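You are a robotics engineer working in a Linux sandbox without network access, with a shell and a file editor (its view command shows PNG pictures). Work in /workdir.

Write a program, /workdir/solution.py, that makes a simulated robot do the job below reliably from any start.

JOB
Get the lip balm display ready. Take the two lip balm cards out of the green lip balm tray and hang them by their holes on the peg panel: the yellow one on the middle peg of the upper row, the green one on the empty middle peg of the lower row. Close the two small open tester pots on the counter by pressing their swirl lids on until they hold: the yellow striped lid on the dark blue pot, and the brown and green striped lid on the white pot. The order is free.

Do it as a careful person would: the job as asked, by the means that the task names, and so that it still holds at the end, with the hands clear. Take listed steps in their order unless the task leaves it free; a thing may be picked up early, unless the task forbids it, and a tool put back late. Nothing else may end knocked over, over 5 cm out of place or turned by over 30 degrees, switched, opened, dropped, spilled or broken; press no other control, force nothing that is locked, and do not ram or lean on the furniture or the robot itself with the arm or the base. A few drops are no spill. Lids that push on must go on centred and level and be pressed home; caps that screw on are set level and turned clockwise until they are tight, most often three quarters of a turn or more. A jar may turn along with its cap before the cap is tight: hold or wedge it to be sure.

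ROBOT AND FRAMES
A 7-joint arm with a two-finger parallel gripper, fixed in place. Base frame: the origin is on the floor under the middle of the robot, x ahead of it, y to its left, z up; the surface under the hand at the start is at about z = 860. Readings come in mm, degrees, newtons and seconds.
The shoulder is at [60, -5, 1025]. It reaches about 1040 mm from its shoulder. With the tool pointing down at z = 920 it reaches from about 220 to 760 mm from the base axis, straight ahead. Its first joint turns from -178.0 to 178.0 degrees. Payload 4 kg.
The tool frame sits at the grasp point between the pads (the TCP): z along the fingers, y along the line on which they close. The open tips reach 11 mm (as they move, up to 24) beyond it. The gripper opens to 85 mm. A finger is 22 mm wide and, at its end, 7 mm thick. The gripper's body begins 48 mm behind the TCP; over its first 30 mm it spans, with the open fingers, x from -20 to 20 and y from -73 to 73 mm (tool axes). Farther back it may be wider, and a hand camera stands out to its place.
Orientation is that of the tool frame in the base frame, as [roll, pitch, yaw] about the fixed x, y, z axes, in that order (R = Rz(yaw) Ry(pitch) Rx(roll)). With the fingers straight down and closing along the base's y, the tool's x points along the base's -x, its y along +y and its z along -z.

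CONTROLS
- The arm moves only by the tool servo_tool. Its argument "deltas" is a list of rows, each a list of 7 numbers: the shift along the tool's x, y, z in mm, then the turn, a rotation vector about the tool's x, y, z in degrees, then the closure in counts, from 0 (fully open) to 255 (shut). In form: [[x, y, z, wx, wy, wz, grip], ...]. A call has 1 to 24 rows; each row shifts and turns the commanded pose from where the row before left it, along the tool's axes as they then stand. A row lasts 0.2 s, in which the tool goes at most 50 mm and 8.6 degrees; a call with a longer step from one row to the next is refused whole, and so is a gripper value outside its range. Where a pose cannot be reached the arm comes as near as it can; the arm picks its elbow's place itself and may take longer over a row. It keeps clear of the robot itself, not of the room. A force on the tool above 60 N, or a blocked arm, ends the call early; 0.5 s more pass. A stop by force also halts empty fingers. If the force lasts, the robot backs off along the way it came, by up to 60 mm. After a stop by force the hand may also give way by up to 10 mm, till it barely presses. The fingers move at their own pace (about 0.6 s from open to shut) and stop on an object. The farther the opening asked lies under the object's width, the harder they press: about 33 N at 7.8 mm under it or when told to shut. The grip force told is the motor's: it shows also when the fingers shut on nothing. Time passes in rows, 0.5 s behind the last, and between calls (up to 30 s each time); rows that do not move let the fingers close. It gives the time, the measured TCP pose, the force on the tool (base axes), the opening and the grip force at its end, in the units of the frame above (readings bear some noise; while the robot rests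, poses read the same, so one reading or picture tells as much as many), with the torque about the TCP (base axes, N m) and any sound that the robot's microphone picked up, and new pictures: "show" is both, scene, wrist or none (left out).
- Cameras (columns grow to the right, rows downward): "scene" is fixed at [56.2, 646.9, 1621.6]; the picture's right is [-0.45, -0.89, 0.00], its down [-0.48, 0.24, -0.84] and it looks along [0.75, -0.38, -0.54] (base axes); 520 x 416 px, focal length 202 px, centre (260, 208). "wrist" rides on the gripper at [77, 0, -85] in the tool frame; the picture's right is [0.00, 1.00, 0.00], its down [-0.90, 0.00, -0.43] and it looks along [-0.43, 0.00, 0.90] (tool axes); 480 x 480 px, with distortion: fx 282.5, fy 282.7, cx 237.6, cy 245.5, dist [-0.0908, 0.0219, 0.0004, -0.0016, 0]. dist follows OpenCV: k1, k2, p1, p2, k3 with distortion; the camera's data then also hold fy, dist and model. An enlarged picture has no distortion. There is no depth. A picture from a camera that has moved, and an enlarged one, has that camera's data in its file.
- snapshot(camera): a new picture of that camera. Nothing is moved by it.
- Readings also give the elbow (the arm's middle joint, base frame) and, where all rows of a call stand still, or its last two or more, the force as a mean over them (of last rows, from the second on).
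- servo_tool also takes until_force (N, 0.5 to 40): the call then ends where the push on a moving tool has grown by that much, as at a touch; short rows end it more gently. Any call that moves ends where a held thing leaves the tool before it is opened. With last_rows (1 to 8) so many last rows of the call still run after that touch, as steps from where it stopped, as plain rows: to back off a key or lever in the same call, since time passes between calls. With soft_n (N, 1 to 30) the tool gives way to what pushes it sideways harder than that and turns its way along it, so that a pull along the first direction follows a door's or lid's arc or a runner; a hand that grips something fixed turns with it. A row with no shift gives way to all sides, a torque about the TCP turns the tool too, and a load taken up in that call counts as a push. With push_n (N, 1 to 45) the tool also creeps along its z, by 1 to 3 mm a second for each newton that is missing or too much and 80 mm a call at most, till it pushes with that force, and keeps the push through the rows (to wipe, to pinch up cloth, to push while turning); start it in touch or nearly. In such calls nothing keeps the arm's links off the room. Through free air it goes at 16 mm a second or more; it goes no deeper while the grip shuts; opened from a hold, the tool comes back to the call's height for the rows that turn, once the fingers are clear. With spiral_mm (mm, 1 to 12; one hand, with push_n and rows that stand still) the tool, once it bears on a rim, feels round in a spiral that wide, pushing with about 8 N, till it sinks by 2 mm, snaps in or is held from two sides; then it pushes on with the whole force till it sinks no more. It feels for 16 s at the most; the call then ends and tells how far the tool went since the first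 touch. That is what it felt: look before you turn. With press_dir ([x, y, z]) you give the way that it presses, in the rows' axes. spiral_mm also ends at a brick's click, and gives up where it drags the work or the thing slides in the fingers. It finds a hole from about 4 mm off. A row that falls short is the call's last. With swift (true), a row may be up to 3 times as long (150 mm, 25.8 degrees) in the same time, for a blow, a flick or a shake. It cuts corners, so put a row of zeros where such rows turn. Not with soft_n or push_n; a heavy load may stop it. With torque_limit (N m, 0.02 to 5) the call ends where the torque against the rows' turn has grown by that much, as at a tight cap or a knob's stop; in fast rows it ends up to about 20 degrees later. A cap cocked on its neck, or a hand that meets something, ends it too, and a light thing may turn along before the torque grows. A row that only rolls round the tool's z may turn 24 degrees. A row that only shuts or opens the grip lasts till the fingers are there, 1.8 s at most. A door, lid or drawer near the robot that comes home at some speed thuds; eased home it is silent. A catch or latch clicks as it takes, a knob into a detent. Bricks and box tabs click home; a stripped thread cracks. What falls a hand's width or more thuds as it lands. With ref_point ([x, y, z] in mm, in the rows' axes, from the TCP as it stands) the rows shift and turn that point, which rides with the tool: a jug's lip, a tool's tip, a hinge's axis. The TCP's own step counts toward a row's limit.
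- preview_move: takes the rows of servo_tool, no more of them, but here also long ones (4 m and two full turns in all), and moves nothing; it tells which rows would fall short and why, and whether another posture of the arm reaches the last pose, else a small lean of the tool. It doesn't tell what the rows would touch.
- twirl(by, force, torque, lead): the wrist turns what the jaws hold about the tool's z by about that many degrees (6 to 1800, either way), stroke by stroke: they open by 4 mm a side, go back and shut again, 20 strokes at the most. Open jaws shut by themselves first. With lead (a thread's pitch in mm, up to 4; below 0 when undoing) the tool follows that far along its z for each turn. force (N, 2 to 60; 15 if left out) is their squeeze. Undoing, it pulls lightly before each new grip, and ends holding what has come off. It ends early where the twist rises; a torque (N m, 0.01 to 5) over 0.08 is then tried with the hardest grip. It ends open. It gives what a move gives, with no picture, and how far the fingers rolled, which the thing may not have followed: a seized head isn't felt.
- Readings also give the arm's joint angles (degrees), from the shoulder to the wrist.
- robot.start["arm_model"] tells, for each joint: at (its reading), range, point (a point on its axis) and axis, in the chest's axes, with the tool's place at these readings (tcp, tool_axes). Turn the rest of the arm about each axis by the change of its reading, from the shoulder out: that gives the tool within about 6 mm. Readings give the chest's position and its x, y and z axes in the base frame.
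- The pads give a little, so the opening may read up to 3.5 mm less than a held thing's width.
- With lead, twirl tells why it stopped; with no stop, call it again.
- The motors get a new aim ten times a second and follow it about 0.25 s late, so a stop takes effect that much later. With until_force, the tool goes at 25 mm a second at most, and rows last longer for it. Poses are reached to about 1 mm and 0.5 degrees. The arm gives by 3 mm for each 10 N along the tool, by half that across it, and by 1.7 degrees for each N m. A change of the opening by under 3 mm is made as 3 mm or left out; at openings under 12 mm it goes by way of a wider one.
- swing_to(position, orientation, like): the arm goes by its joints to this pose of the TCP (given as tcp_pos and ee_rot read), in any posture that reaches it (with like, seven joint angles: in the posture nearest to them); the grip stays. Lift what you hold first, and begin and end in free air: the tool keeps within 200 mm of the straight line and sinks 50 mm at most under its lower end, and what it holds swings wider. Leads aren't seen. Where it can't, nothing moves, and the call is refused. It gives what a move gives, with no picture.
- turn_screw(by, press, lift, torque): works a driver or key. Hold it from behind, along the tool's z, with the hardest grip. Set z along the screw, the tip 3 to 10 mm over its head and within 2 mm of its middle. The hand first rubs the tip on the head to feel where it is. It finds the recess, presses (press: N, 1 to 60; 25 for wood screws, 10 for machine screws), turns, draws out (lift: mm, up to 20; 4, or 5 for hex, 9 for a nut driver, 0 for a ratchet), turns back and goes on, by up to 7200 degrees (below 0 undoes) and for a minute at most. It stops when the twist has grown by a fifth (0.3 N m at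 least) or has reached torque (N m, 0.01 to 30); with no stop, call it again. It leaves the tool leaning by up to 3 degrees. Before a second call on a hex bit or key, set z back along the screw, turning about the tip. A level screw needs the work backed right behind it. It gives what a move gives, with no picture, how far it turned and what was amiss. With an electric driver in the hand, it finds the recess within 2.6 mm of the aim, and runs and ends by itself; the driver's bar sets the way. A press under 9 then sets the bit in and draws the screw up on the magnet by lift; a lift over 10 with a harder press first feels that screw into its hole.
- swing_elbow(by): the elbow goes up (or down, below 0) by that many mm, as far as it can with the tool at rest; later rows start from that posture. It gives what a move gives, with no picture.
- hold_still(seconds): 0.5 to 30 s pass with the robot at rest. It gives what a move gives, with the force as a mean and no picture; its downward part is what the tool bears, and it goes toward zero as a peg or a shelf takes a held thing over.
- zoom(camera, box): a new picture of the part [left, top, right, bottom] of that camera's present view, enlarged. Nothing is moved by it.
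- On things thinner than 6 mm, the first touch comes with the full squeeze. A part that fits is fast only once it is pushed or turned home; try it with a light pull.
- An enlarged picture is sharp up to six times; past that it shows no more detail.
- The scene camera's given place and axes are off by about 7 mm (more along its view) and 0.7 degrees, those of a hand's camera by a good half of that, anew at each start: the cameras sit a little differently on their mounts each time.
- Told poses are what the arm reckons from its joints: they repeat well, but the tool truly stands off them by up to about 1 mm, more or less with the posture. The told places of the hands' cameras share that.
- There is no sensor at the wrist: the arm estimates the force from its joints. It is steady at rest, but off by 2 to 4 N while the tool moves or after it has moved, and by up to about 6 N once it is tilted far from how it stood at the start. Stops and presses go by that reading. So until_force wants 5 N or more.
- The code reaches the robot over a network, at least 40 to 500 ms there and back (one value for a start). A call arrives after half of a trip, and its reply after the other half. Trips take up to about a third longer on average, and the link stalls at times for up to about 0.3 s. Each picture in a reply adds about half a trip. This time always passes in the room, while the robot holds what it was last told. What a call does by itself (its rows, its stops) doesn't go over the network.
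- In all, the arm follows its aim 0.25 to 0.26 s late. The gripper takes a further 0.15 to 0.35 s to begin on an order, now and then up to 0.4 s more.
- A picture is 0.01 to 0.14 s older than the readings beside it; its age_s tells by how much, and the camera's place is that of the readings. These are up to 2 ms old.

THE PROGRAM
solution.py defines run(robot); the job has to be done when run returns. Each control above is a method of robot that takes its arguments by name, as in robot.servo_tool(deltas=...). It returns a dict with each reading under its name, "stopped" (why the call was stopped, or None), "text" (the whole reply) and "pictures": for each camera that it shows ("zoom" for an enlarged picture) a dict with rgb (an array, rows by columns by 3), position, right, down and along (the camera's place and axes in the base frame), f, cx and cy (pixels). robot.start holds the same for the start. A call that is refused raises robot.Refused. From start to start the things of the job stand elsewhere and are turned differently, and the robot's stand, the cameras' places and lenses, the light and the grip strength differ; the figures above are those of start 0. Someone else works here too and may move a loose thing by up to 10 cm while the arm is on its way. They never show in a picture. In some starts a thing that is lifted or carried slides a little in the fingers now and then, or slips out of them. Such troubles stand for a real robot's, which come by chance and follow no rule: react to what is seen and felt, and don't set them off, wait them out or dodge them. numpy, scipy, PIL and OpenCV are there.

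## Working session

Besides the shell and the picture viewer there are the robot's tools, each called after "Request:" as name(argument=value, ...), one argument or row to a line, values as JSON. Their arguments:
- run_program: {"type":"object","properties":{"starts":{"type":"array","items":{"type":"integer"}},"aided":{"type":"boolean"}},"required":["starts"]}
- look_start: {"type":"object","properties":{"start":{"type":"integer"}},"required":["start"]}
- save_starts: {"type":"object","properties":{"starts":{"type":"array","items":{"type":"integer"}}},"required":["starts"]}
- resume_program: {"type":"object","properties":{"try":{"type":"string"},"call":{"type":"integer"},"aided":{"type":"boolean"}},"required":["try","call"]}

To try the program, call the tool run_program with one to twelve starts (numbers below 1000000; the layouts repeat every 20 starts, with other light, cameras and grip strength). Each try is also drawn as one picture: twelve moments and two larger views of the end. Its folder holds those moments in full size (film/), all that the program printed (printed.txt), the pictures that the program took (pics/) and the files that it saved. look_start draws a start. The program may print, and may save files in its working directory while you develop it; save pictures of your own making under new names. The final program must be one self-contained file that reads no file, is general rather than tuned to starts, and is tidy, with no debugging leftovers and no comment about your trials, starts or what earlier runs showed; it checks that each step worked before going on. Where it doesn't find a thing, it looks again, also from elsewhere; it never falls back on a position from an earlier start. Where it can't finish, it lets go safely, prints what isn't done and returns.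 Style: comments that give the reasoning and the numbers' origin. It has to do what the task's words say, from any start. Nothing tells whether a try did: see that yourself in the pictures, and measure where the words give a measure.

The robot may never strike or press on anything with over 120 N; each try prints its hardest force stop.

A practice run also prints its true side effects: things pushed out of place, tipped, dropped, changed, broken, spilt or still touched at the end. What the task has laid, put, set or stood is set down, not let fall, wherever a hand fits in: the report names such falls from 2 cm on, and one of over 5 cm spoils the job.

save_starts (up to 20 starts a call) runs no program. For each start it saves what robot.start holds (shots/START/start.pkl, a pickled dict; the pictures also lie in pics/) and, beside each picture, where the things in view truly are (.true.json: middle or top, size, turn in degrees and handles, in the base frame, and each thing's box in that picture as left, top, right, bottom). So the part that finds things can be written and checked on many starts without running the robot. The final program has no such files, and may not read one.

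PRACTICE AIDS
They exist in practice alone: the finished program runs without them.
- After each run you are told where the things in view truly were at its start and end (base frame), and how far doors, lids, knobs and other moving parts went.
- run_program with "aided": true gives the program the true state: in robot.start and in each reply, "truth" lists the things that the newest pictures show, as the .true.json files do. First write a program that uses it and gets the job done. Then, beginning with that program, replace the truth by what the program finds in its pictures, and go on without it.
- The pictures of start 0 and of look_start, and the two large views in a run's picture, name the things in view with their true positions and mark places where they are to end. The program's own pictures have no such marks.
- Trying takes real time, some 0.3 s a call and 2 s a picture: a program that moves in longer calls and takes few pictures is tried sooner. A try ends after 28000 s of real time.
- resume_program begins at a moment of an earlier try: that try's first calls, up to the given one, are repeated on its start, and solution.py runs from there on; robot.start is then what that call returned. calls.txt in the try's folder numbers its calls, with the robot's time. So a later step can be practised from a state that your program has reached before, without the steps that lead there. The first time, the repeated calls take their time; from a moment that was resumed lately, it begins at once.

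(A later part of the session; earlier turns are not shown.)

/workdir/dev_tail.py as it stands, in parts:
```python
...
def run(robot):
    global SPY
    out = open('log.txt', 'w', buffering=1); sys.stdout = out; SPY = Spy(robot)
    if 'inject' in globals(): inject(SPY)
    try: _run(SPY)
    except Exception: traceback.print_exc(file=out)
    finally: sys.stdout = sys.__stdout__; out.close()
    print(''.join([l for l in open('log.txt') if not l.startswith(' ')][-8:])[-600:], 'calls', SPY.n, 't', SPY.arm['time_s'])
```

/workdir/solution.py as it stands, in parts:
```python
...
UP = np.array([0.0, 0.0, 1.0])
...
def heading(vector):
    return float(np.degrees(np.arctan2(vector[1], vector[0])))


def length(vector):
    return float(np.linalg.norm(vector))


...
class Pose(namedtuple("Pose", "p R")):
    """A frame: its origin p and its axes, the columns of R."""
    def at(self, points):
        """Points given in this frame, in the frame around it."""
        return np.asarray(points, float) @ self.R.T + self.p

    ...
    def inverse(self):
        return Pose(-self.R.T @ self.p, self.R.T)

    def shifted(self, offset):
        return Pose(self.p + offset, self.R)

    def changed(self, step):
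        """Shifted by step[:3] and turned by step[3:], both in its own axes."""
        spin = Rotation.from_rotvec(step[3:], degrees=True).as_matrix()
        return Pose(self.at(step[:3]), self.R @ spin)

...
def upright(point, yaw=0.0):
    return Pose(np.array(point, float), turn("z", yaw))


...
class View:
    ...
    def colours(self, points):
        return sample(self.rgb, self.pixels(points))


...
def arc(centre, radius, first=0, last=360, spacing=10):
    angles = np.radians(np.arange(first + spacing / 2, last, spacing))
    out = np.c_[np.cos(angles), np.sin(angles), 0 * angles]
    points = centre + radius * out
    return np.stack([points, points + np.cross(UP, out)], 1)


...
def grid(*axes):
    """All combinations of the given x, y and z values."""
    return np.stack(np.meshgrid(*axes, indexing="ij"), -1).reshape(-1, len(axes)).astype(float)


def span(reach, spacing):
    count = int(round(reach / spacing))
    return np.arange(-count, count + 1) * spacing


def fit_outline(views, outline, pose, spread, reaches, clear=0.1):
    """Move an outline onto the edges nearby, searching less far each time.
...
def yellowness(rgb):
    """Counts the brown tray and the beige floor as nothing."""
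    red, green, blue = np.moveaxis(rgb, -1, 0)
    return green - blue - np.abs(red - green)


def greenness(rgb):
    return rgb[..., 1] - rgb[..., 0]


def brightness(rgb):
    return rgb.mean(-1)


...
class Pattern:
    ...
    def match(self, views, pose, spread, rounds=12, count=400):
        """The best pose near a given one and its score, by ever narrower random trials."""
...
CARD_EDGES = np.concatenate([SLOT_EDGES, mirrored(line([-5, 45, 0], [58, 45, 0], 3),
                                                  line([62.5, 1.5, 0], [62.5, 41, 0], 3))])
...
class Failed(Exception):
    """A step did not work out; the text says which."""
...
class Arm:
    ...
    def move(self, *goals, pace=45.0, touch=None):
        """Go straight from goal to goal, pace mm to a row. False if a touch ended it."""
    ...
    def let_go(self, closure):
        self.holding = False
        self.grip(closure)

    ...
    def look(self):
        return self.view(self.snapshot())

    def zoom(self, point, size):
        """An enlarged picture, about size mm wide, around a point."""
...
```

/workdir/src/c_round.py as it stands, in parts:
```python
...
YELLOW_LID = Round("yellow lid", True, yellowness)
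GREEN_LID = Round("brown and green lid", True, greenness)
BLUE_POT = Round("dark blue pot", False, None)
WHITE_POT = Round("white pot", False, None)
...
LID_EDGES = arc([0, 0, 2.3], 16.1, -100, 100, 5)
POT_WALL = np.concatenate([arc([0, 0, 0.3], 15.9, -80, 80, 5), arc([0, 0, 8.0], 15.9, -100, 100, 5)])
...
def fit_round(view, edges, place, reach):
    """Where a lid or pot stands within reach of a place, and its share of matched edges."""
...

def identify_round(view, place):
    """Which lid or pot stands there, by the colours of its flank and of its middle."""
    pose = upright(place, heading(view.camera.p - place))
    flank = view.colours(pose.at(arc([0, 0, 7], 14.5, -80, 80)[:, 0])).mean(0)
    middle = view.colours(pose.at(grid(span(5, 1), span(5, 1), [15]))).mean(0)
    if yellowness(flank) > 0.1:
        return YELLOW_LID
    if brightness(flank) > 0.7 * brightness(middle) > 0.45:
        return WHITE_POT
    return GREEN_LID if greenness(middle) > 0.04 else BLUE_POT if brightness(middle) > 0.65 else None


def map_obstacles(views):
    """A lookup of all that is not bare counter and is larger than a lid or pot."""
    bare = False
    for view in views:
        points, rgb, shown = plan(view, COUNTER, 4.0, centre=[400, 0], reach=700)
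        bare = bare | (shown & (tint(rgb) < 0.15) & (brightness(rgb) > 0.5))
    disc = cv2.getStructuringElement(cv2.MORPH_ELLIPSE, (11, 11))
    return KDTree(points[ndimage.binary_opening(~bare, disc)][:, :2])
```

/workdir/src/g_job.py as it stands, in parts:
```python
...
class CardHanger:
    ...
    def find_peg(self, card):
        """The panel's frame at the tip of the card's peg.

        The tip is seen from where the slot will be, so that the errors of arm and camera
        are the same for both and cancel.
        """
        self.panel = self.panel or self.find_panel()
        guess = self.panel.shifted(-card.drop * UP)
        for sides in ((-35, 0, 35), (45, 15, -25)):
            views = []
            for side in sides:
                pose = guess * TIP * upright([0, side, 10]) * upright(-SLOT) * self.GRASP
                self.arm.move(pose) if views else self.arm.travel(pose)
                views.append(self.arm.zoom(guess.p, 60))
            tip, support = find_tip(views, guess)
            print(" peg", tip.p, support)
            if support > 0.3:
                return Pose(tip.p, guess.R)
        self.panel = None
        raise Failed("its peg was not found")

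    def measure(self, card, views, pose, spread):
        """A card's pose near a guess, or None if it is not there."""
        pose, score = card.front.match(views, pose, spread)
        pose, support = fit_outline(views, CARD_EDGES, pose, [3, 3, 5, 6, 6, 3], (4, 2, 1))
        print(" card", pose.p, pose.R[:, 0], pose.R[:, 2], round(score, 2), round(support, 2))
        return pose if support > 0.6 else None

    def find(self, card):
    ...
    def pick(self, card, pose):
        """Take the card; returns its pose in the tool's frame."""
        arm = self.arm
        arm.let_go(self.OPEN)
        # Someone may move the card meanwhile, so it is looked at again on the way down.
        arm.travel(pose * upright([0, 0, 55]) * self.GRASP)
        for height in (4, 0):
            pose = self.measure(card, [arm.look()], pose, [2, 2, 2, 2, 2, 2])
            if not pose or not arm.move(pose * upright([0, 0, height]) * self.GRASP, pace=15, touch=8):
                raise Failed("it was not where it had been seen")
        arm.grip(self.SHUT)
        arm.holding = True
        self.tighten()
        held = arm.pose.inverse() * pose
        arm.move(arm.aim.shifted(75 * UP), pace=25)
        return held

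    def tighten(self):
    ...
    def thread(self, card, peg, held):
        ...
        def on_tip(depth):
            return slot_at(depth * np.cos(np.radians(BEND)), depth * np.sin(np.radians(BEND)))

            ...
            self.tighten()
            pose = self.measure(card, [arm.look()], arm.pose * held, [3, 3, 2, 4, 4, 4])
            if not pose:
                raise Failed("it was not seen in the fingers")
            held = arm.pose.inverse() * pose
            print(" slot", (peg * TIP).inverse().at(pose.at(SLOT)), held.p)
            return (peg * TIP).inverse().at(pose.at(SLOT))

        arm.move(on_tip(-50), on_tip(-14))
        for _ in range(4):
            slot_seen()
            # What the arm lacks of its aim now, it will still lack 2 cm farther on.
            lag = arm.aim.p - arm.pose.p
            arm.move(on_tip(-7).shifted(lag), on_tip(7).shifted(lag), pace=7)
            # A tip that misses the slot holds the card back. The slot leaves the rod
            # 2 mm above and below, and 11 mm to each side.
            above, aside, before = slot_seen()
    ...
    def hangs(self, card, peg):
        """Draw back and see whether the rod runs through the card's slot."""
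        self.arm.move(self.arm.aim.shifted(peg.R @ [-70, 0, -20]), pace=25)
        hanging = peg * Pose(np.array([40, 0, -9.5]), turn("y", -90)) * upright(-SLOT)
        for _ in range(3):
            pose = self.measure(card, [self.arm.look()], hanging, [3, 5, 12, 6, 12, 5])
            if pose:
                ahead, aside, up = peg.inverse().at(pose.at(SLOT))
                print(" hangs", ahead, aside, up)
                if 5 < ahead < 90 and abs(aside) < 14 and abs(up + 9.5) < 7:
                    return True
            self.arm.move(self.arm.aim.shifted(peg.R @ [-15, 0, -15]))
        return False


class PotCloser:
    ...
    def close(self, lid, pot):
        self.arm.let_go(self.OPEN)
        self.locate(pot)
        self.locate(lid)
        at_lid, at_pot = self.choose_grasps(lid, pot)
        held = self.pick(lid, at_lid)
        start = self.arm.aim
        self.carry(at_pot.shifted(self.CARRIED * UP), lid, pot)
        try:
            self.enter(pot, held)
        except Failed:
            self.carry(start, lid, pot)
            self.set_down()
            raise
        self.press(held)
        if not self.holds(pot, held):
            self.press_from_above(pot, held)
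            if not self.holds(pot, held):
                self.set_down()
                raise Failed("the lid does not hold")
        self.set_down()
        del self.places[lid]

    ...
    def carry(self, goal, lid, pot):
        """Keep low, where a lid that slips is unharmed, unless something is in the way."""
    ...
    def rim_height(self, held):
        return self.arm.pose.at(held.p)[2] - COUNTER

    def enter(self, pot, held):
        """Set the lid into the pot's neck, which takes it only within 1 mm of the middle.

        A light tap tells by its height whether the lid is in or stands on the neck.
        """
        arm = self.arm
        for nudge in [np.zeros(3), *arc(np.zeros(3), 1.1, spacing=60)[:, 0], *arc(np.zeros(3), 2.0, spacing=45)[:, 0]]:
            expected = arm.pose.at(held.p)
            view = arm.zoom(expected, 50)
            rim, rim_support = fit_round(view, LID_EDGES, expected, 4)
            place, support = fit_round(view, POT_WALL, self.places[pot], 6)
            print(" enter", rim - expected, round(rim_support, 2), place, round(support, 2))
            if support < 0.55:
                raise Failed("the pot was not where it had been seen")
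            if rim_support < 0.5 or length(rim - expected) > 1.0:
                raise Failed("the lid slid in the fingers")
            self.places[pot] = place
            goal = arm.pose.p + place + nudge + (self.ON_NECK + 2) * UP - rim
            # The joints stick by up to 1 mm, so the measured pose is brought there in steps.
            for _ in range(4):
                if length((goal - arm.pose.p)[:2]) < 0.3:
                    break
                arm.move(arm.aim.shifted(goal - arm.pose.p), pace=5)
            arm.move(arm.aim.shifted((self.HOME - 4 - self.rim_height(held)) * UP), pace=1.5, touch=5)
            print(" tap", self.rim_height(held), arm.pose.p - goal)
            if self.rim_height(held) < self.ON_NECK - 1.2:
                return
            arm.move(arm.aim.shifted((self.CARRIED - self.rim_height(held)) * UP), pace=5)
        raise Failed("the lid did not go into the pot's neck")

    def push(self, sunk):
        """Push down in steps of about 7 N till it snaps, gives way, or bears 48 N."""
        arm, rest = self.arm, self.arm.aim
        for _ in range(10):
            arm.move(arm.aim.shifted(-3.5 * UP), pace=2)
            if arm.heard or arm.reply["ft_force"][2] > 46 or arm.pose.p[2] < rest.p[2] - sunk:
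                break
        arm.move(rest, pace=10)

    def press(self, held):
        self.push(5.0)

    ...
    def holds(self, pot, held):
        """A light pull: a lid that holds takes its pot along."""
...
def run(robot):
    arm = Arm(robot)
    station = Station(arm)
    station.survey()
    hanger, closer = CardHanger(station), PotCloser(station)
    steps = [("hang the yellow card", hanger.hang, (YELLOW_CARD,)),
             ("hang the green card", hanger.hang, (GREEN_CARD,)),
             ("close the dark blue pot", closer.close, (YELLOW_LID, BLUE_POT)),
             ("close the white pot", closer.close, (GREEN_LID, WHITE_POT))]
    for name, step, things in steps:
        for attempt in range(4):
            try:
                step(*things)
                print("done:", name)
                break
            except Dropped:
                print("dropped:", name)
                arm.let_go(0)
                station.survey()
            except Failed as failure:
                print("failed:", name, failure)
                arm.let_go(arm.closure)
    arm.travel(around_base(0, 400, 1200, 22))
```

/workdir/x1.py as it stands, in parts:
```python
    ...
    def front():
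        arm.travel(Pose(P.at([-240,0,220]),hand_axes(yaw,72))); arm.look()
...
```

```bash
cd /workdir && python3 - <<'E'
import re
p='src/c_round.py'; s=open(p).read()
a=s.index('def identify_round'); b=s.index('def map_obstacles')
s=s[:a]+'''def identify_round(view, place):
    """Which lid or pot stands there, by its stripes and the colours of flank and middle."""
    pose = upright(place, heading(view.camera.p - place))
    flank = view.colours(pose.at(arc([0, 0, 7], 14.5, -80, 80)[:, 0])).mean(0)
    middle = view.colours(pose.at(grid(span(5, 1), span(5, 1), [15]))).mean(0)
    cone = view.colours(pose.at([arc([0, 0, 27 - 1.5 * radius], radius)[:, 0] for radius in range(4, 14)]))
    # From ring to ring a swirl changes by about 0.3, a stain, coin or key by under 0.1.
    striped = np.median(np.linalg.norm(np.diff(cone, axis=0), axis=-1).mean(0)) > 0.15
    if striped and yellowness(flank) > 0.1:
        return YELLOW_LID
    if striped and greenness(middle) > 0.04:
        return GREEN_LID
    if brightness(middle) > 0.65 and yellowness(flank) < 0.1:
        return WHITE_POT if brightness(flank) > 0.7 * brightness(middle) else BLUE_POT
    return None


'''+s[b:]
open(p,'w').write(s)

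p='src/g_job.py'; s=open(p).read()
s=s.replace('''            print(" peg", tip.p, support)
            if support > 0.3:
                return Pose(tip.p, guess.R)''','''            print(" peg", tip, support)
            if support > 0.5:
                return Pose(tip, guess.R)''')
s=s.replace('''        pose, score = card.front.match(views, pose, spread)
        pose, support = fit_outline(views, CARD_EDGES, pose, [3, 3, 5, 6, 6, 3], (4, 2, 1))
        print(" card", pose.p, pose.R[:, 0], pose.R[:, 2], round(score, 2), round(support, 2))
        return pose if support > 0.6 else None
''','''        fitted, support = fit_outline(views, CARD_EDGES, pose, [3, 3, 5, 6, 6, 3], (4, 2, 1))
        if support < 0.9:
            pose = card.front.match(views, pose, spread)[0]
            fitted, support = max((fitted, support), fit_outline(views, CARD_EDGES, pose, [3, 3, 5, 6, 6, 3], (4, 2, 1)),
                                  key=lambda fit: fit[1])
        print(" card", fitted.p, fitted.R[:, 0], fitted.R[:, 2], round(support, 2))
        return fitted if support > 0.6 else None
''')
s=s.replace('''        held = arm.pose.inverse() * pose
        arm.move(arm.aim.shifted(75 * UP), pace=25)
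        return held
''','''        return arm.pose.inverse() * pose
''')
s=s.replace("arm.move(on_tip(-50), on_tip(-14))","arm.move(arm.aim.shifted(80 * UP), on_tip(-50), on_tip(-14))")
s=s.replace('''        self.arm.move(self.arm.aim.shifted(peg.R @ [-70, 0, -20]), pace=25)
''','''        self.arm.move(self.arm.aim.changed([0, 0, -70, 0, 0, 0]), pace=25)
''')
s=s.replace("self.arm.move(self.arm.aim.shifted(peg.R @ [-15, 0, -15]))","self.arm.move(self.arm.aim.shifted(peg.R @ [-15, 0, 10]))")
a=s.index('    def enter('); b=s.index('    def push(')
s=s[:a]+'''    def enter(self, pot, held):
        """Set the lid over the pot's neck, which takes it only within 0.7 mm of the middle.

        Camera and arm are together about that far off, so light taps feel for the place.
        The height of a tap tells whether the lid went in; a miss rules out its spot.
        """
        arm = self.arm
        errors = grid(span(2.4, 0.2), span(2.4, 0.2), [0])
        odds = np.exp(-0.5 * (errors ** 2).sum(1) / 0.7 ** 2)
        for _ in range(20):
            expected = arm.pose.at(held.p)
            view = arm.zoom(expected, 50)
            rim, rim_support = fit_round(view, LID_EDGES, expected, 3)
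            place, support = fit_round(view, POT_WALL, self.places[pot], 2)
            if support < 0.7:
                place, support = fit_round(view, POT_WALL, self.places[pot], 8)
            print(" enter", rim - expected, round(rim_support, 2), place, round(support, 2))
            if support < 0.55:
                raise Failed("the pot was not where it had been seen")
            if rim_support < 0.4 or length(rim - expected) > 1.3:
                raise Failed("the lid slid in the fingers")
            self.places[pot] = place
            centred = arm.pose.p + place + (self.ON_NECK + 2.5) * UP - rim
            goal = centred + errors[np.argmax(odds)]
            # The joints stick by up to 0.6 mm, so it is the measured pose that is steered.
            for _ in range(3):
                over = arm.aim.shifted(goal - arm.pose.p)
                arm.move(over.shifted(3 * UP), over, pace=6)
                if length((goal - arm.pose.p)[:2]) < 0.5:
                    break
            tried = (arm.pose.p - centred) * [1, 1, 0]
            arm.move(arm.aim.shifted((self.HOME - 4 - self.rim_height(held)) * UP), pace=1.5, touch=5)
            print(" tap", round(self.rim_height(held), 1), errors[np.argmax(odds)], tried)
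            if self.rim_height(held) < self.ON_NECK - 1.2:
                return
            odds *= 1 - 0.85 * np.exp(-(np.linalg.norm(errors - tried, axis=1) / 0.7) ** 4)
        raise Failed("the lid did not go over the pot's neck")

'''+s[b:]
s=s.replace('''        except Failed:
            self.carry(start, lid, pot)''','''        except Failed:
            self.arm.move(self.arm.aim.shifted(6 * UP))
            self.carry(start, lid, pot)''')
s=s.replace('''        self.press(held)
        if not self.holds(pot, held):''','''        if not FORCE_TOP:
            self.press(held)
        if FORCE_TOP or not self.holds(pot, held):''')
s=s.replace('''                print("dropped:", name)
                arm.let_go(0)
''','''                print("dropped:", name)
                arm.let_go(60)
                arm.look()
                arm.move(arm.aim.changed([0, 0, -60, 0, 0, 0]))
''')
open(p,'w').write(s)
E
(echo "FORCE_TOP=True"; cat src/[a-g]_*.py dev_tail.py) > solution.py; sed -i 's/\[-8:\])\[-600:\]/[-8:])[-400:]/' dev_tail.py
```

```text
(no output)
```

Request:
run_program(
  starts=[100,101,102,103,104,105,106,107],
  aided=true,
)

```text
start 100: the program ran to its end; ended at 204 s after 158 calls; force stops 0; side effects: none; picture: runs/027_start100/film.png
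truly, at the start (base frame, mm): lemon lip balm middle [490.0, 385.0, 880.0], turned -89.0 degrees; upper middle peg top [868.0, 160.0, 1360.0], turned -90.0 degrees; mint lip balm middle [490.0, 283.0, 880.0], turned -89.0 degrees; lower middle peg top [845.0, 160.0, 1180.0], turned -90.0 degrees; lemon lip balm tester middle [348.0, 312.0, 866.0], turned -24.0 degrees; mint lip balm tester middle [265.0, 88.0, 866.0], turned -31.0 degrees; price checker switch middle [456.0, -112.0, 899.0], turned to 12.0 degrees (shut -12.0, open 12.0); void key middle [456.0, -190.0, 898.0], slid to -0.0 (shut 0.0, open 3.0); clear key middle [456.0, -250.0, 898.0], slid to -0.0 (shut 0.0, open 3.0); mint swirl lid middle [310.0, 0.0, 873.0], turned -90.0 degrees; returns bin middle [720.0, 108.0, 902.0], turned -90.0 degrees; mint lip balm middle [864.0, -60.0, 1307.0], turned -90.0 degrees; label printer lid middle [648.0, -450.0, 950.0], turned to -0.0 degrees (shut 0.0, open 110.0); lip balm tray middle [490.0, 278.0, 890.0], turned -90.0 degrees
truly, at the end (base frame, mm): lemon lip balm middle [818.0, 161.0, 1307.0], turned -89.0 degrees; upper middle peg top [868.0, 160.0, 1360.0], turned -90.0 degrees; mint lip balm middle [829.0, 161.0, 1127.0], turned -90.0 degrees; lower middle peg top [845.0, 160.0, 1180.0], turned -90.0 degrees; lemon lip balm tester middle [337.0, 253.0, 866.0], turned -24.0 degrees; mint lip balm tester middle [266.0, 88.0, 866.0], turned -31.0 degrees; price checker switch middle [456.0, -112.0, 899.0], turned to 12.0 degrees (shut -12.0, open 12.0); void key middle [456.0, -190.0, 898.0], slid to -0.0 (shut 0.0, open 3.0); mint swirl lid middle [266.0, 88.0, 883.0], turned -67.0 degrees; clear key middle [456.0, -250.0, 898.0], slid to -0.0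 (shut 0.0, open 3.0); mint lip balm middle [864.0, -60.0, 1307.0], turned -90.0 degrees; lemon swirl lid middle [337.0, 253.0, 883.0], turned -103.0 degrees; returns bin middle [720.0, 108.0, 902.0], turned -90.0 degrees; lip balm tray middle [490.0, 278.0, 890.0], turned -90.0 degrees
truly, parts that move: price checker switch turns from -12 (shut) to 12 (open) degrees: 12 at the start, 12 to 12 on the way, 12 at the end; void key slides from 0 (shut) to 3 (open) mm: -0 at the start, -0 to -0 on the way, -0 at the end; clear key slides from 0 (shut) to 3 (open) mm: -0 at the start, -0 to -0 on the way, -0 at the end; label printer lid turns from 0 (shut) to 110 (open) degrees: -0 at the start, -0 to -0 on the way, -0 at the end; print key slides from 0 (shut) to 3 (open) mm: -0 at the start, -0 to -0 on the way, -0 at the end; top stock chest drawer slides from 0 (shut) to 615 (open) mm: 0 at the start, 0 to 0 on the way, 0 at the end; second stock chest drawer slides from 0 (shut) to 615 (open) mm: 0 at the start, 0 to 0 on the way, 0 at the end; left counter cupboard door turns from 0 (shut) to 108 (open) degrees: 0 at the start, 0 to 0 on the way, 0 at the end
done: hang the yellow card
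done: hang the green card
failed: close the dark blue pot the pot was not where it had been seen
done: close the dark blue pot
done: close the white pot
 calls 158 t 204.0

start 101: the program ran to its end; ended at 216 s after 136 calls; force stops 0; side effects: none; picture: runs/027_start101/film.png
truly, at the start (base frame, mm): lemon lip balm middle [435.0, 337.0, 880.0], turned -89.0 degrees; upper middle peg top [868.0, 160.0, 1360.0], turned -90.0 degrees; mint lip balm middle [435.0, 235.0, 880.0], turned -89.0 degrees; lower middle peg top [845.0, 160.0, 1180.0], turned -90.0 degrees; lemon lip balm tester middle [301.0, 195.0, 866.0], turned -24.0 degrees; mint lip balm tester middle [259.0, 38.0, 866.0], turned -40.0 degrees; price checker switch middle [456.0, -112.0, 899.0], turned to 12.0 degrees (shut -12.0, open 12.0); mint swirl lid middle [310.0, 0.0, 873.0], turned -90.0 degrees; void key middle [456.0, -190.0, 898.0], slid to -0.0 (shut 0.0, open 3.0); clear key middle [456.0, -250.0, 898.0], slid to -0.0 (shut 0.0, open 3.0); lip balm tray middle [435.0, 230.0, 890.0], turned -90.0 degrees; returns bin middle [665.0, 60.0, 902.0], turned -90.0 degrees
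truly, at the end (base frame, mm): lemon lip balm middle [827.0, 160.0, 1307.0], turned -90.0 degrees; upper middle peg top [868.0, 160.0, 1360.0], turned -90.0 degrees; mint lip balm middle [822.0, 160.0, 1127.0], turned -90.0 degrees; lower middle peg top [845.0, 160.0, 1180.0], turned -90.0 degrees; mint lip balm tester middle [260.0, 37.0, 866.0], turned -40.0 degrees; price checker switch middle [456.0, -112.0, 899.0], turned to 12.0 degrees (shut -12.0, open 12.0); void key middle [456.0, -190.0, 898.0], slid to -0.0 (shut 0.0, open 3.0); mint swirl lid middle [260.0, 37.0, 883.0], turned -81.0 degrees; returns bin middle [665.0, 60.0, 902.0], turned -90.0 degrees; clear key middle [456.0, -250.0, 898.0], slid to -0.0 (shut 0.0, open 3.0); lip balm tray middle [435.0, 230.0, 890.0], turned -90.0 degrees; lemon swirl lid middle [303.0, 195.0, 883.0], turned -107.0 degrees; mint lip balm middle [864.0, -60.0, 1307.0], turned -90.0 degrees
truly, parts that move: price checker switch turns from -12 (shut) to 12 (open) degrees: 12 at the start, 12 to 12 on the way, 12 at the end; void key slides from 0 (shut) to 3 (open) mm: -0 at the start, -0 to -0 on the way, -0 at the end; clear key slides from 0 (shut) to 3 (open) mm: -0 at the start, -0 to -0 on the way, -0 at the end; label printer lid turns from 0 (shut) to 110 (open) degrees: -0 at the start, -0 to -0 on the way, -0 at the end; print key slides from 0 (shut) to 3 (open) mm: -0 at the start, -0 to -0 on the way, -0 at the end
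done: hang the yellow card
done: hang the green card
done: close the dark blue pot
done: close the white pot
 calls 136 t 215.4

start 102: the program ran to its end; ended at 238 s after 143 calls; force stops 0; side effects: none; picture: runs/027_start102/film.png
truly, at the start (base frame, mm): lemon lip balm middle [635.0, -158.0, 880.0], turned -134.0 degrees; upper middle peg top [727.0, -501.0, 1360.0], turned -135.0 degrees; mint lip balm middle [563.0, -231.0, 880.0], turned -134.0 degrees; lower middle peg top [711.0, -484.0, 1180.0], turned -135.0 degrees; lemon lip balm tester middle [343.0, -37.0, 866.0], turned -135.0 degrees; mint lip balm tester middle [404.0, -175.0, 866.0], turned 22.0 degrees; lemon swirl lid middle [488.0, 49.0, 873.0], turned -135.0 degrees; mint swirl lid middle [219.0, -219.0, 873.0], turned -135.0 degrees; lip balm tray middle [559.0, -234.0, 890.0], turned -135.0 degrees
truly, at the end (base frame, mm): lemon lip balm middle [692.0, -464.0, 1307.0], turned -135.0 degrees; upper middle peg top [727.0, -501.0, 1360.0], turned -135.0 degrees; mint lip balm middle [698.0, -473.0, 1127.0], turned -135.0 degrees; lower middle peg top [711.0, -484.0, 1180.0], turned -135.0 degrees; lemon lip balm tester middle [343.0, -38.0, 866.0], turned -136.0 degrees; mint lip balm tester middle [403.0, -175.0, 866.0], turned 23.0 degrees; lemon swirl lid middle [343.0, -38.0, 883.0], turned -149.0 degrees; mint swirl lid middle [403.0, -175.0, 883.0], turned -107.0 degrees; lip balm tray middle [560.0, -234.0, 890.0], turned -135.0 degrees
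truly, parts that move: price checker switch turns from -12 (shut) to 12 (open) degrees: 12 at the start, 12 to 12 on the way, 12 at the end; void key slides from 0 (shut) to 3 (open) mm: -0 at the start, -0 to -0 on the way, -0 at the end; clear key slides from 0 (shut) to 3 (open) mm: -0 at the start, -0 to -0 on the way, -0 at the end
done: hang the yellow card
failed: hang the green card it was not where it had been seen
done: hang the green card
done: close the dark blue pot
done: close the white pot
 calls 143 t 237.5

start 103: the program ran to its end; ended at 194 s after 137 calls; force stops 0; side effects: none; picture: runs/027_start103/film.png
truly, at the start (base frame, mm): lemon lip balm middle [648.0, 337.0, 880.0], turned -89.0 degrees; upper middle peg top [918.0, 160.0, 1360.0], turned -90.0 degrees; mint lip balm middle [648.0, 235.0, 880.0], turned -89.0 degrees; lower middle peg top [895.0, 160.0, 1180.0], turned -90.0 degrees; lemon lip balm tester middle [304.0, 339.0, 866.0], turned -153.0 degrees; mint lip balm tester middle [333.0, 162.0, 866.0], turned 135.0 degrees; price checker switch middle [506.0, -112.0, 899.0], turned to 12.0 degrees (shut -12.0, open 12.0); void key middle [506.0, -190.0, 898.0], slid to -0.0 (shut 0.0, open 3.0); clear key middle [506.0, -250.0, 898.0], slid to -0.0 (shut 0.0, open 3.0); mint swirl lid middle [360.0, 0.0, 873.0], turned -90.0 degrees; lip balm tray middle [648.0, 230.0, 890.0], turned -90.0 degrees; label printer lid middle [698.0, -450.0, 950.0], turned to -0.0 degrees (shut 0.0, open 110.0)
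truly, at the end (base frame, mm): lemon lip balm middle [874.0, 161.0, 1307.0], turned -90.0 degrees; upper middle peg top [918.0, 160.0, 1360.0], turned -90.0 degrees; mint lip balm middle [883.0, 160.0, 1127.0], turned -90.0 degrees; lower middle peg top [895.0, 160.0, 1180.0], turned -90.0 degrees; lemon lip balm tester middle [305.0, 339.0, 866.0], turned -153.0 degrees; mint lip balm tester middle [334.0, 162.0, 866.0], turned 135.0 degrees; price checker switch middle [506.0, -112.0, 899.0], turned to 12.0 degrees (shut -12.0, open 12.0); void key middle [506.0, -190.0, 898.0], slid to -0.0 (shut 0.0, open 3.0); mint swirl lid middle [334.0, 162.0, 883.0], turned -59.0 degrees; clear key middle [506.0, -250.0, 898.0], slid to -0.0 (shut 0.0, open 3.0); lip balm tray middle [648.0, 230.0, 890.0], turned -90.0 degrees
truly, parts that move: price checker switch turns from -12 (shut) to 12 (open) degrees: 12 at the start, 12 to 12 on the way, 12 at the end; void key slides from 0 (shut) to 3 (open) mm: -0 at the start, -0 to -0 on the way, -0 at the end; clear key slides from 0 (shut) to 3 (open) mm: -0 at the start, -0 to -0 on the way, -0 at the end; label printer lid turns from 0 (shut) to 110 (open) degrees: -0 at the start, -0 to -0 on the way, -0 at the end; print key slides from 0 (shut) to 3 (open) mm: -0 at the start, -0 to -0 on the way, -0 at the end
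done: hang the yellow card
done: hang the green card
done: close the dark blue pot
done: close the white pot
 calls 137 t 193.6

start 104: the program ran to its end; ended at 221 s after 148 calls; force stops 0; side effects: none; picture: runs/027_start104/film.png
truly, at the start (base frame, mm): lemon lip balm middle [563.0, 287.0, 880.0], turned -89.0 degrees; upper middle peg top [868.0, 110.0, 1360.0], turned -90.0 degrees; mint lip balm middle [563.0, 185.0, 880.0], turned -89.0 degrees; lower middle peg top [845.0, 110.0, 1180.0], turned -90.0 degrees; lemon lip balm tester middle [401.0, 203.0, 866.0], turned 87.0 degrees; mint lip balm tester middle [350.0, 135.0, 866.0], turned 81.0 degrees; price checker switch middle [456.0, -162.0, 899.0], turned to 12.0 degrees (shut -12.0, open 12.0); void key middle [456.0, -240.0, 898.0], slid to -0.0 (shut 0.0, open 3.0); clear key middle [456.0, -300.0, 898.0], slid to -0.0 (shut 0.0, open 3.0); mint swirl lid middle [310.0, -50.0, 873.0], turned -90.0 degrees; lip balm tray middle [563.0, 180.0, 890.0], turned -90.0 degrees; returns bin middle [793.0, 10.0, 902.0], turned -90.0 degrees; mint lip balm middle [864.0, -110.0, 1307.0], turned -90.0 degrees
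truly, at the end (base frame, mm): lemon lip balm middle [834.0, 110.0, 1307.0], turned -89.0 degrees; upper middle peg top [868.0, 110.0, 1360.0], turned -90.0 degrees; mint lip balm middle [826.0, 111.0, 1127.0], turned -90.0 degrees; lower middle peg top [845.0, 110.0, 1180.0], turned -90.0 degrees; lemon lip balm tester middle [401.0, 204.0, 866.0], turned 87.0 degrees; mint lip balm tester middle [351.0, 136.0, 866.0], turned 81.0 degrees; price checker switch middle [456.0, -162.0, 899.0], turned to 12.0 degrees (shut -12.0, open 12.0); mint swirl lid middle [351.0, 136.0, 883.0], turned -53.0 degrees; lemon swirl lid middle [401.0, 204.0, 883.0], turned -112.0 degrees; void key middle [456.0, -240.0, 898.0], slid to -0.0 (shut 0.0, open 3.0); lip balm tray middle [563.0, 180.0, 890.0], turned -90.0 degrees; clear key middle [456.0, -300.0, 898.0], slid to -0.0 (shut 0.0, open 3.0); mint lip balm middle [864.0, -110.0, 1307.0], turned -90.0 degrees
truly, parts that move: price checker switch turns from -12 (shut) to 12 (open) degrees: 12 at the start, 12 to 12 on the way, 12 at the end; void key slides from 0 (shut) to 3 (open) mm: -0 at the start, -0 to -0 on the way, -0 at the end; clear key slides from 0 (shut) to 3 (open) mm: -0 at the start, -0 to -0 on the way, -0 at the end; top stock chest drawer slides from 0 (shut) to 615 (open) mm: 0 at the start, 0 to 0 on the way, 0 at the end; second stock chest drawer slides from 0 (shut) to 615 (open) mm: 0 at the start, 0 to 0 on the way, 0 at the end; third stock chest drawer slides from 0 (shut) to 615 (open) mm: 0 at the start, 0 to 0 on the way, 0 at the end; label printer lid turns from 0 (shut) to 110 (open) degrees: -0 at the start, -0 to -0 on the way, -0 at the end; print key slides from 0 (shut) to 3 (open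) mm: -0 at the start, -0 to -0 on the way, -0 at the end
done: hang the yellow card
failed: hang the green card it was not where it had been seen
done: hang the green card
done: close the dark blue pot
done: close the white pot
 calls 148 t 220.8

start 105: the program ran to its end; ended at 211 s after 134 calls; force stops 0; side effects: none; picture: runs/027_start105/film.png
truly, at the start (base frame, mm): lemon lip balm middle [543.0, 387.0, 880.0], turned -89.0 degrees; upper middle peg top [868.0, 210.0, 1360.0], turned -90.0 degrees; mint lip balm middle [543.0, 285.0, 880.0], turned -89.0 degrees; lower middle peg top [845.0, 210.0, 1180.0], turned -90.0 degrees; lemon lip balm tester middle [326.0, 279.0, 866.0], turned 46.0 degrees; mint lip balm tester middle [191.0, 231.0, 866.0], turned -145.0 degrees; price checker switch middle [456.0, -62.0, 899.0], turned to 12.0 degrees (shut -12.0, open 12.0); void key middle [456.0, -140.0, 898.0], slid to -0.0 (shut 0.0, open 3.0); mint swirl lid middle [310.0, 50.0, 873.0], turned -90.0 degrees; clear key middle [456.0, -200.0, 898.0], slid to -0.0 (shut 0.0, open 3.0); lip balm tray middle [543.0, 280.0, 890.0], turned -90.0 degrees
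truly, at the end (base frame, mm): lemon lip balm middle [824.0, 210.0, 1307.0], turned -90.0 degrees; upper middle peg top [868.0, 210.0, 1360.0], turned -90.0 degrees; mint lip balm middle [829.0, 210.0, 1127.0], turned -90.0 degrees; lower middle peg top [845.0, 210.0, 1180.0], turned -90.0 degrees; lemon lip balm tester middle [327.0, 279.0, 866.0], turned 46.0 degrees; mint lip balm tester middle [191.0, 231.0, 866.0], turned -145.0 degrees; price checker switch middle [456.0, -62.0, 899.0], turned to 12.0 degrees (shut -12.0, open 12.0); void key middle [456.0, -140.0, 898.0], slid to -0.0 (shut 0.0, open 3.0); clear key middle [456.0, -200.0, 898.0], slid to -0.0 (shut 0.0, open 3.0); mint lip balm middle [864.0, -10.0, 1307.0], turned -90.0 degrees; lip balm tray middle [543.0, 280.0, 890.0], turned -90.0 degrees; lemon swirl lid middle [327.0, 279.0, 883.0], turned -103.0 degrees
truly, parts that move: price checker switch turns from -12 (shut) to 12 (open) degrees: 12 at the start, 12 to 12 on the way, 12 at the end; void key slides from 0 (shut) to 3 (open) mm: -0 at the start, -0 to -0 on the way, -0 at the end; clear key slides from 0 (shut) to 3 (open) mm: -0 at the start, -0 to -0 on the way, -0 at the end; label printer lid turns from 0 (shut) to 110 (open) degrees: -0 at the start, -0 to -0 on the way, -0 at the end; print key slides from 0 (shut) to 3 (open) mm: -0 at the start, -0 to -0 on the way, -0 at the end; top stock chest drawer slides from 0 (shut) to 615 (open) mm: 0 at the start, 0 to 0 on the way, 0 at the end; second stock chest drawer slides from 0 (shut) to 615 (open) mm: 0 at the start, 0 to 0 on the way, 0 at the end; left counter cupboard door turns from 0 (shut) to 108 (open) degrees: 0 at the start, 0 to 0 on the way, 0 at the end
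done: hang the yellow card
done: hang the green card
done: close the dark blue pot
done: close the white pot
 calls 134 t 210.9

start 106: the program ran to its end; ended at 286 s after 162 calls; force stops 2, the hardest at 79 N; side effects: none; picture: runs/027_start106/film.png
truly, at the start (base frame, mm): lemon lip balm middle [504.0, 337.0, 880.0], turned -89.0 degrees; upper middle peg top [918.0, 160.0, 1360.0], turned -90.0 degrees; mint lip balm middle [504.0, 235.0, 880.0], turned -89.0 degrees; lower middle peg top [895.0, 160.0, 1180.0], turned -90.0 degrees; lemon lip balm tester middle [239.0, 363.0, 866.0], turned 146.0 degrees; mint lip balm tester middle [395.0, 139.0, 866.0], turned 71.0 degrees; mint swirl lid middle [360.0, 0.0, 873.0], turned -90.0 degrees; price checker switch middle [506.0, -112.0, 899.0], turned to 12.0 degrees (shut -12.0, open 12.0); void key middle [506.0, -190.0, 898.0], slid to -0.0 (shut 0.0, open 3.0); clear key middle [506.0, -250.0, 898.0], slid to -0.0 (shut 0.0, open 3.0); lip balm tray middle [504.0, 230.0, 890.0], turned -90.0 degrees
truly, at the end (base frame, mm): lemon lip balm middle [885.0, 159.0, 1307.0], turned -88.0 degrees; upper middle peg top [918.0, 160.0, 1360.0], turned -90.0 degrees; mint lip balm middle [883.0, 160.0, 1127.0], turned -92.0 degrees; lower middle peg top [895.0, 160.0, 1180.0], turned -90.0 degrees; lemon lip balm tester middle [239.0, 363.0, 866.0], turned 146.0 degrees; mint lip balm tester middle [395.0, 140.0, 866.0], turned 71.0 degrees; price checker switch middle [506.0, -112.0, 899.0], turned to 12.0 degrees (shut -12.0, open 12.0); mint swirl lid middle [395.0, 140.0, 883.0], turned -82.0 degrees; void key middle [506.0, -190.0, 898.0], slid to -0.0 (shut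 0.0, open 3.0); clear key middle [506.0, -250.0, 898.0], slid to -0.0 (shut 0.0, open 3.0); lip balm tray middle [504.0, 230.0, 890.0], turned -90.0 degrees; returns bin middle [734.0, 60.0, 902.0], turned -90.0 degrees
truly, parts that move: price checker switch turns from -12 (shut) to 12 (open) degrees: 12 at the start, 12 to 12 on the way, 12 at the end; void key slides from 0 (shut) to 3 (open) mm: -0 at the start, -0 to -0 on the way, -0 at the end; clear key slides from 0 (shut) to 3 (open) mm: -0 at the start, -0 to -0 on the way, -0 at the end; print key slides from 0 (shut) to 3 (open) mm: -0 at the start, -0 to -0 on the way, -0 at the end; top stock chest drawer slides from 0 (shut) to 615 (open) mm: 0 at the start, 0 to 0 on the way, 0 at the end; second stock chest drawer slides from 0 (shut) to 615 (open) mm: 0 at the start, 0 to 0 on the way, 0 at the end; third stock chest drawer slides from 0 (shut) to 615 (open) mm: 0 at the start, 0 to 0 on the way, 0 at the end; label printer lid turns from 0 (shut) to 110 (open) degrees: -0 at the start, -0 to -0 on the way, -0 at the end
low card
done: hang the green card
done: close the dark blue pot
failed: close the white pot the lid does not hold
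failed: close the white pot the arm did not get through (stopped in row 14: the force on the tool passed its limit at 72 N (the readings are from after the stop); the commanded pose is now the measured one)
failed: close the white pot the arm did not get through (stopped in row 14: the force on the tool passed its limit at 79 N (the readings are from after the stop); the commanded pose is now the measured one)
failed: close the white pot the arm did not get through (out of reach)
 calls 162 t 286.1

start 107: the program ran to its end; ended at 178 s after 136 calls; force stops 0; side effects: none; picture: runs/027_start107/film.png
truly, at the start (base frame, mm): lemon lip balm middle [573.0, 337.0, 880.0], turned -89.0 degrees; upper middle peg top [868.0, 160.0, 1360.0], turned -90.0 degrees; mint lip balm middle [573.0, 235.0, 880.0], turned -89.0 degrees; lower middle peg top [845.0, 160.0, 1180.0], turned -90.0 degrees; lemon lip balm tester middle [335.0, 327.0, 866.0], turned 34.0 degrees; mint lip balm tester middle [335.0, 117.0, 866.0], turned 71.0 degrees; price checker switch middle [456.0, -112.0, 899.0], turned to 12.0 degrees (shut -12.0, open 12.0); void key middle [456.0, -190.0, 898.0], slid to -0.0 (shut 0.0, open 3.0); clear key middle [456.0, -250.0, 898.0], slid to -0.0 (shut 0.0, open 3.0); mint swirl lid middle [310.0, 0.0, 873.0], turned -90.0 degrees; mint lip balm middle [864.0, -60.0, 1307.0], turned -90.0 degrees; lip balm tray middle [573.0, 230.0, 890.0], turned -90.0 degrees; returns bin middle [803.0, 60.0, 902.0], turned -90.0 degrees; label printer lid middle [648.0, -450.0, 950.0], turned to -0.0 degrees (shut 0.0, open 110.0); label printer middle [610.0, -450.0, 895.0], turned -90.0 degrees
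truly, at the end (base frame, mm): lemon lip balm middle [832.0, 161.0, 1307.0], turned -89.0 degrees; upper middle peg top [868.0, 160.0, 1360.0], turned -90.0 degrees; mint lip balm middle [831.0, 160.0, 1127.0], turned -90.0 degrees; lower middle peg top [845.0, 160.0, 1180.0], turned -90.0 degrees; lemon lip balm tester middle [335.0, 326.0, 866.0], turned 34.0 degrees; mint lip balm tester middle [335.0, 117.0, 866.0], turned 70.0 degrees; price checker switch middle [456.0, -112.0, 899.0], turned to 12.0 degrees (shut -12.0, open 12.0); void key middle [456.0, -190.0, 898.0], slid to -0.0 (shut 0.0, open 3.0); mint swirl lid middle [335.0, 117.0, 883.0], turned -68.0 degrees; clear key middle [456.0, -250.0, 898.0], slid to -0.0 (shut 0.0, open 3.0); lip balm tray middle [573.0, 230.0, 890.0], turned -90.0 degrees; mint lip balm middle [864.0, -60.0, 1307.0], turned -90.0 degrees
truly, parts that move: price checker switch turns from -12 (shut) to 12 (open) degrees: 12 at the start, 12 to 12 on the way, 12 at the end; void key slides from 0 (shut) to 3 (open) mm: -0 at the start, -0 to -0 on the way, -0 at the end; clear key slides from 0 (shut) to 3 (open) mm: -0 at the start, -0 to -0 on the way, -0 at the end; label printer lid turns from 0 (shut) to 110 (open) degrees: -0 at the start, -0 to -0 on the way, -0 at the end; print key slides from 0 (shut) to 3 (open) mm: -0 at the start, -0 to -0 on the way, -0 at the end; top stock chest drawer slides from 0 (shut) to 615 (open) mm: 0 at the start, 0 to 0 on the way, 0 at the end; second stock chest drawer slides from 0 (shut) to 615 (open) mm: 0 at the start, 0 to 0 on the way, 0 at the end; left counter cupboard door turns from 0 (shut) to 108 (open) degrees: 0 at the start, 0 to 0 on the way, 0 at the end
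done: hang the yellow card
done: hang the green card
done: close the dark blue pot
done: close the white pot
 calls 136 t 177.6
```

```bash
cd /workdir && for s in 100 101 102 103 104 105 106 107; do echo == $s $(grep -E "^ tap" runs/027_start$s/log.txt | awk '{printf "%s ",$2}') '|' $(grep -E "^ holds" runs/027_start$s/log.txt | awk '{printf "%.2f/%.2f ",$2,$3}') '|' $(grep HEARD runs/027_start$s/log.txt | sed 's/.*F\[\([^]]*\)\].*HEARD/\1/' | awk '{printf "%s %s %s; ",$3,$4,$5}'); done; grep -B32 -A32 "does not hold" runs/027_start106/log.txt | cut -c1-175
```

```text
== 100 10.2 10.7 | 0.44/0.85 0.40/0.93 | 23.7 snap ; 27.4 snap ;
== 101 10.5 10.6 | 0.58/0.93 0.49/0.94 | 20.2 snap ; 8.6 snap ;
== 102 10.5 13.3 10.7 | 0.47/0.90 0.49/0.89 | 22.2 snap ; 17.6 snap ;
== 103 10.3 12.7 10.4 | 0.51/0.94 0.44/0.92 | 23.7 snap ; 29.0 snap ;
== 104 10.3 10.1 | 0.56/0.91 0.61/0.98 | 18.5 snap ; 20.5 snap ;
== 105 10.2 10.6 | 0.57/0.88 0.49/0.97 | 24.0 snap ; 11.4 snap ;
== 106 13.3 10.6 13.0 10.7 | 0.54/0.98 0.53/0.32 | 27.5 snap ; 22.2 snap ;
== 107 10.4 10.4 | 0.39/0.93 0.49/0.96 | 18.1 snap ; 20.5 snap ;
 gripped [359.6   0.3 860. ] 0.97
  122 pick servo t211.8 p[359.9, 0.3, 904.8] r[180.0, -0.1, 0.1] F[0.8, 0.9, -0.5] w32.5 g22.7 q[31, 12, 36, 126, -10, 45, 12]   
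  123 carry servo t214.1 p[396.2, 139.5, 904.0] r[-179.7, -0.4, 7.4] F[0.8, -1.0, 0.7] w32.5 g22.6 q[46, 19, 30, 115, -13, 48, -1]   
  124 enter zoom
 enter [-0.6 -0.3  0. ] 0.97 [394.6 139.4 860. ] 0.87
  125 enter servo t216.1 p[396.1, 139.2, 903.0] r[179.9, -0.1, 7.4] F[-0.2, -0.1, 2.1] w32.5 g23.3 q[46, 19, 30, 115, -13, 49, -1]   
  126 enter servo t217.7 p[395.6, 138.6, 899.7] r[179.9, -0.1, 7.4] F[0.7, -0.7, 2.6] w32.5 g23.0 q[46, 20, 30, 116, -13, 48, -1] stopped in row 4: the force on the tool chang
 tap 13.0 [0. 0. 0.] [ 0.3 -0.3  0. ]
  127 enter zoom
 enter [0.2 0.1 0. ] 1.0 [394.4 139.5 860. ] 0.77
  128 enter servo t219.6 p[394.3, 140.0, 901.8] r[179.9, -0.1, 7.4] F[0.0, -0.3, 1.4] w32.5 g23.2 q[46, 19, 30, 115, -13, 48, -2]   
  129 enter servo t221.9 p[394.1, 140.0, 897.4] r[179.9, -0.1, 7.4] F[0.2, -0.6, 2.0] w32.5 g22.5 q[46, 20, 30, 116, -13, 48, -1] stopped in row 7: the force on the tool chang
 tap 10.7 [-0.4  0.2  0. ] [-0.6  0.6 -0. ]
  130 press_from_above servo t223.2 p[394.2, 140.0, 897.3] r[179.9, -0.1, 7.4] F[0.2, -0.2, 1.5] w52.1 g0.1 q[46, 20, 30, 116, -13, 48, -1]   
  131 press_from_above servo t224.7 p[394.1, 139.9, 929.8] r[179.9, -0.2, 7.5] F[0.5, 0.9, 0.2] w52.1 g0.1 q[47, 16, 31, 113, -10, 53, -4]   
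  132 press_from_above servo t226.4 p[394.2, 139.9, 929.4] r[179.9, -0.1, 7.4] F[0.5, 0.8, -0.2] w0.0 g18.8 q[47, 16, 31, 113, -10, 53, -4]   
  133 press_from_above servo t228.4 p[395.1, 140.3, 921.6] r[179.9, -0.1, 7.4] F[-1.1, 0.1, 3.7] w0.0 g12.8 q[47, 17, 30, 113, -11, 52, -3] stopped in row 5: the force on the 
  134 push servo t229.7 p[395.2, 140.4, 921.4] r[-180.0, -0.3, 7.4] F[-0.8, 0.2, 11.2] w0.0 g12.8 q[47, 17, 30, 114, -11, 52, -3]   
  135 push servo t231.0 p[395.5, 140.6, 921.2] r[180.0, -0.4, 7.4] F[-1.7, 0.1, 17.8] w0.0 g13.3 q[46, 17, 30, 114, -11, 51, -3]   
  136 push servo t232.3 p[395.5, 140.5, 920.2] r[-179.9, -0.4, 7.4] F[-3.3, -0.2, 22.2] w0.0 g12.7 q[46, 17, 30, 114, -11, 51, -3]  HEARD snap 
  137 push servo t233.6 p[394.2, 139.4, 921.5] r[179.9, -0.1, 7.4] F[0.2, 0.6, 0.6] w0.0 g19.1 q[46, 17, 30, 114, -11, 52, -3]   
  138 press_from_above servo t234.7 p[394.7, 139.6, 929.6] r[179.9, -0.1, 7.4] F[1.2, -1.4, -0.7] w0.0 g19.2 q[47, 16, 30, 113, -10, 53, -4]   
  139 press_from_above servo t236.4 p[394.7, 139.9, 929.4] r[179.9, -0.1, 7.4] F[1.3, -1.4, -0.6] w51.5 g0.1 q[47, 16, 30, 113, -10, 53, -4]   
  140 press_from_above servo t238.7 p[394.4, 139.9, 895.7] r[179.8, 0.0, 7.4] F[0.2, 0.7, 2.7] w51.5 g0.0 q[45, 20, 29, 116, -13, 47, -2]   
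  141 press_from_above servo t240.9 p[394.3, 140.1, 896.0] r[179.9, -0.1, 7.4] F[0.3, 0.7, 3.1] w32.5 g22.6 q[45, 20, 29, 116, -13, 47, -2]   
  142 holds servo t242.4 p[394.2, 140.1, 907.8] r[179.9, -0.1, 7.5] F[0.9, 0.4, -0.2] w32.5 g22.7 q[45, 19, 29, 115, -12, 49, -3]   
  143 holds zoom
 holds 0.5277777777777778 0.3181818181818182
  144 holds servo t244.5 p[395.0, 140.0, 896.0] r[179.9, -0.1, 7.4] F[0.5, 1.4, 3.4] w32.5 g22.4 q[45, 20, 28, 116, -13, 47, -2]   
  145 set_down servo t245.8 p[394.9, 140.0, 896.0] r[179.9, -0.1, 7.4] F[0.5, 0.8, 2.0] w32.5 g22.7 q[45, 20, 28, 116, -12, 47, -2] stopped in row 2: the force on the tool cha
  146 set_down servo t247.3 p[394.9, 140.0, 896.0] r[179.9, -0.1, 7.4] F[0.4, 1.4, 1.4] w52.1 g0.1 q[45, 20, 28, 116, -12, 47, -2]   
  147 set_down servo t249.1 p[394.3, 139.7, 955.8] r[179.9, -0.1, 7.5] F[-0.3, -0.3, -0.7] w52.1 g0.0 q[47, 14, 30, 110, -8, 58, -6]   
failed: close the white pot the lid does not hold
  148 run servo t250.2 p[394.3, 139.7, 956.1] r[179.9, -0.1, 7.4] F[-0.5, -0.4, 0.0] w52.1 g0.0 q[47, 14, 30, 110, -8, 58, -6]   
  149 close servo t251.2 p[394.3, 139.7, 956.1] r[179.9, -0.1, 7.5] F[-0.5, -0.4, -0.2] w52.1 g0.1 q[47, 14, 30, 110, -8, 58, -6]   
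  150 look_down servo t255.5 p[400.9, 142.3, 992.0] r[179.9, -25.2, 22.6] F[0.5, 0.2, 0.0] w52.1 g0.1 q[50, -4, 26, 127, 5, 32, -5]   
  151 look_down snapshot
  152 look_down servo t260.6 p[598.4, 531.0, 991.9] r[179.9, -24.7, 44.5] F[-1.4, -0.4, 1.8] w52.1 g0.1 q[52, 49, 19, 48, -17, 61, 8] stopped in row 14: the force on the tool 
failed: close the white pot the arm did not get through (stopped in row 14: the force on the tool passed its limit at 72 N (the readings are from after the stop); the commande
  153 run servo t261.7 p[598.8, 530.5, 992.3] r[179.7, -24.6, 44.5] F[0.1, 1.0, 1.1] w52.1 g0.0 q[52, 49, 19, 48, -17, 61, 8]   
  154 close servo t262.8 p[598.6, 530.4, 992.5] r[179.8, -24.6, 44.5] F[-0.3, 0.9, 1.0] w52.1 g0.2 q[52, 49, 19, 48, -17, 61, 8]   
  155 look_down servo t268.8 p[401.6, 141.2, 993.9] r[179.9, -24.8, 22.3] F[0.6, 1.3, -0.8] w52.1 g0.0 q[51, -5, 27, 127, 5, 33, -5]   
  156 look_down snapshot
  157 look_down servo t274.3 p[587.9, 564.9, 1003.9] r[-172.3, -29.8, 44.6] F[7.3, 8.7, -8.7] w52.1 g0.1 q[49, 47, 15, 51, -24, 55, 14] stopped in row 14: the force on the too
failed: close the white pot the arm did not get through (stopped in row 14: the force on the tool passed its limit at 79 N (the readings are from after the stop); the commande
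  158 run servo t275.5 p[585.9, 552.2, 999.6] r[-173.6, -26.2, 45.4] F[0.2, 1.6, 1.2] w52.1 g0.1 q[49, 48, 15, 48, -23, 60, 12]   
  159 close servo t276.6 p[585.9, 552.1, 999.6] r[-173.6, -26.2, 45.4] F[0.4, 1.4, 0.4] w52.1 g0.0 q[49, 48, 15, 48, -23, 60, 12]   
  160 look_down servo t282.4 p[403.3, 127.7, 1019.6] r[177.3, -22.1, 24.0] F[0.4, 1.6, 0.0] w52.1 g0.0 q[49, -6, 25, 121, 8, 42, -5]   
failed: close the white pot the arm did not get through (out of reach)
  161 run servo t283.6 p[403.6, 128.1, 1019.6] r[177.2, -22.0, 24.0] F[0.3, 1.7, 0.0] w52.1 g0.0 q[49, -6, 25, 121, 8, 42, -5]   
  162 run servo t286.1 p[460.4, 1.0, 1201.0] r[179.8, -21.9, -0.1] F[0.1, 0.5, 0.3] w52.1 g0.0 q[42, -6, 37, 87, 6, 76, -5]   
```

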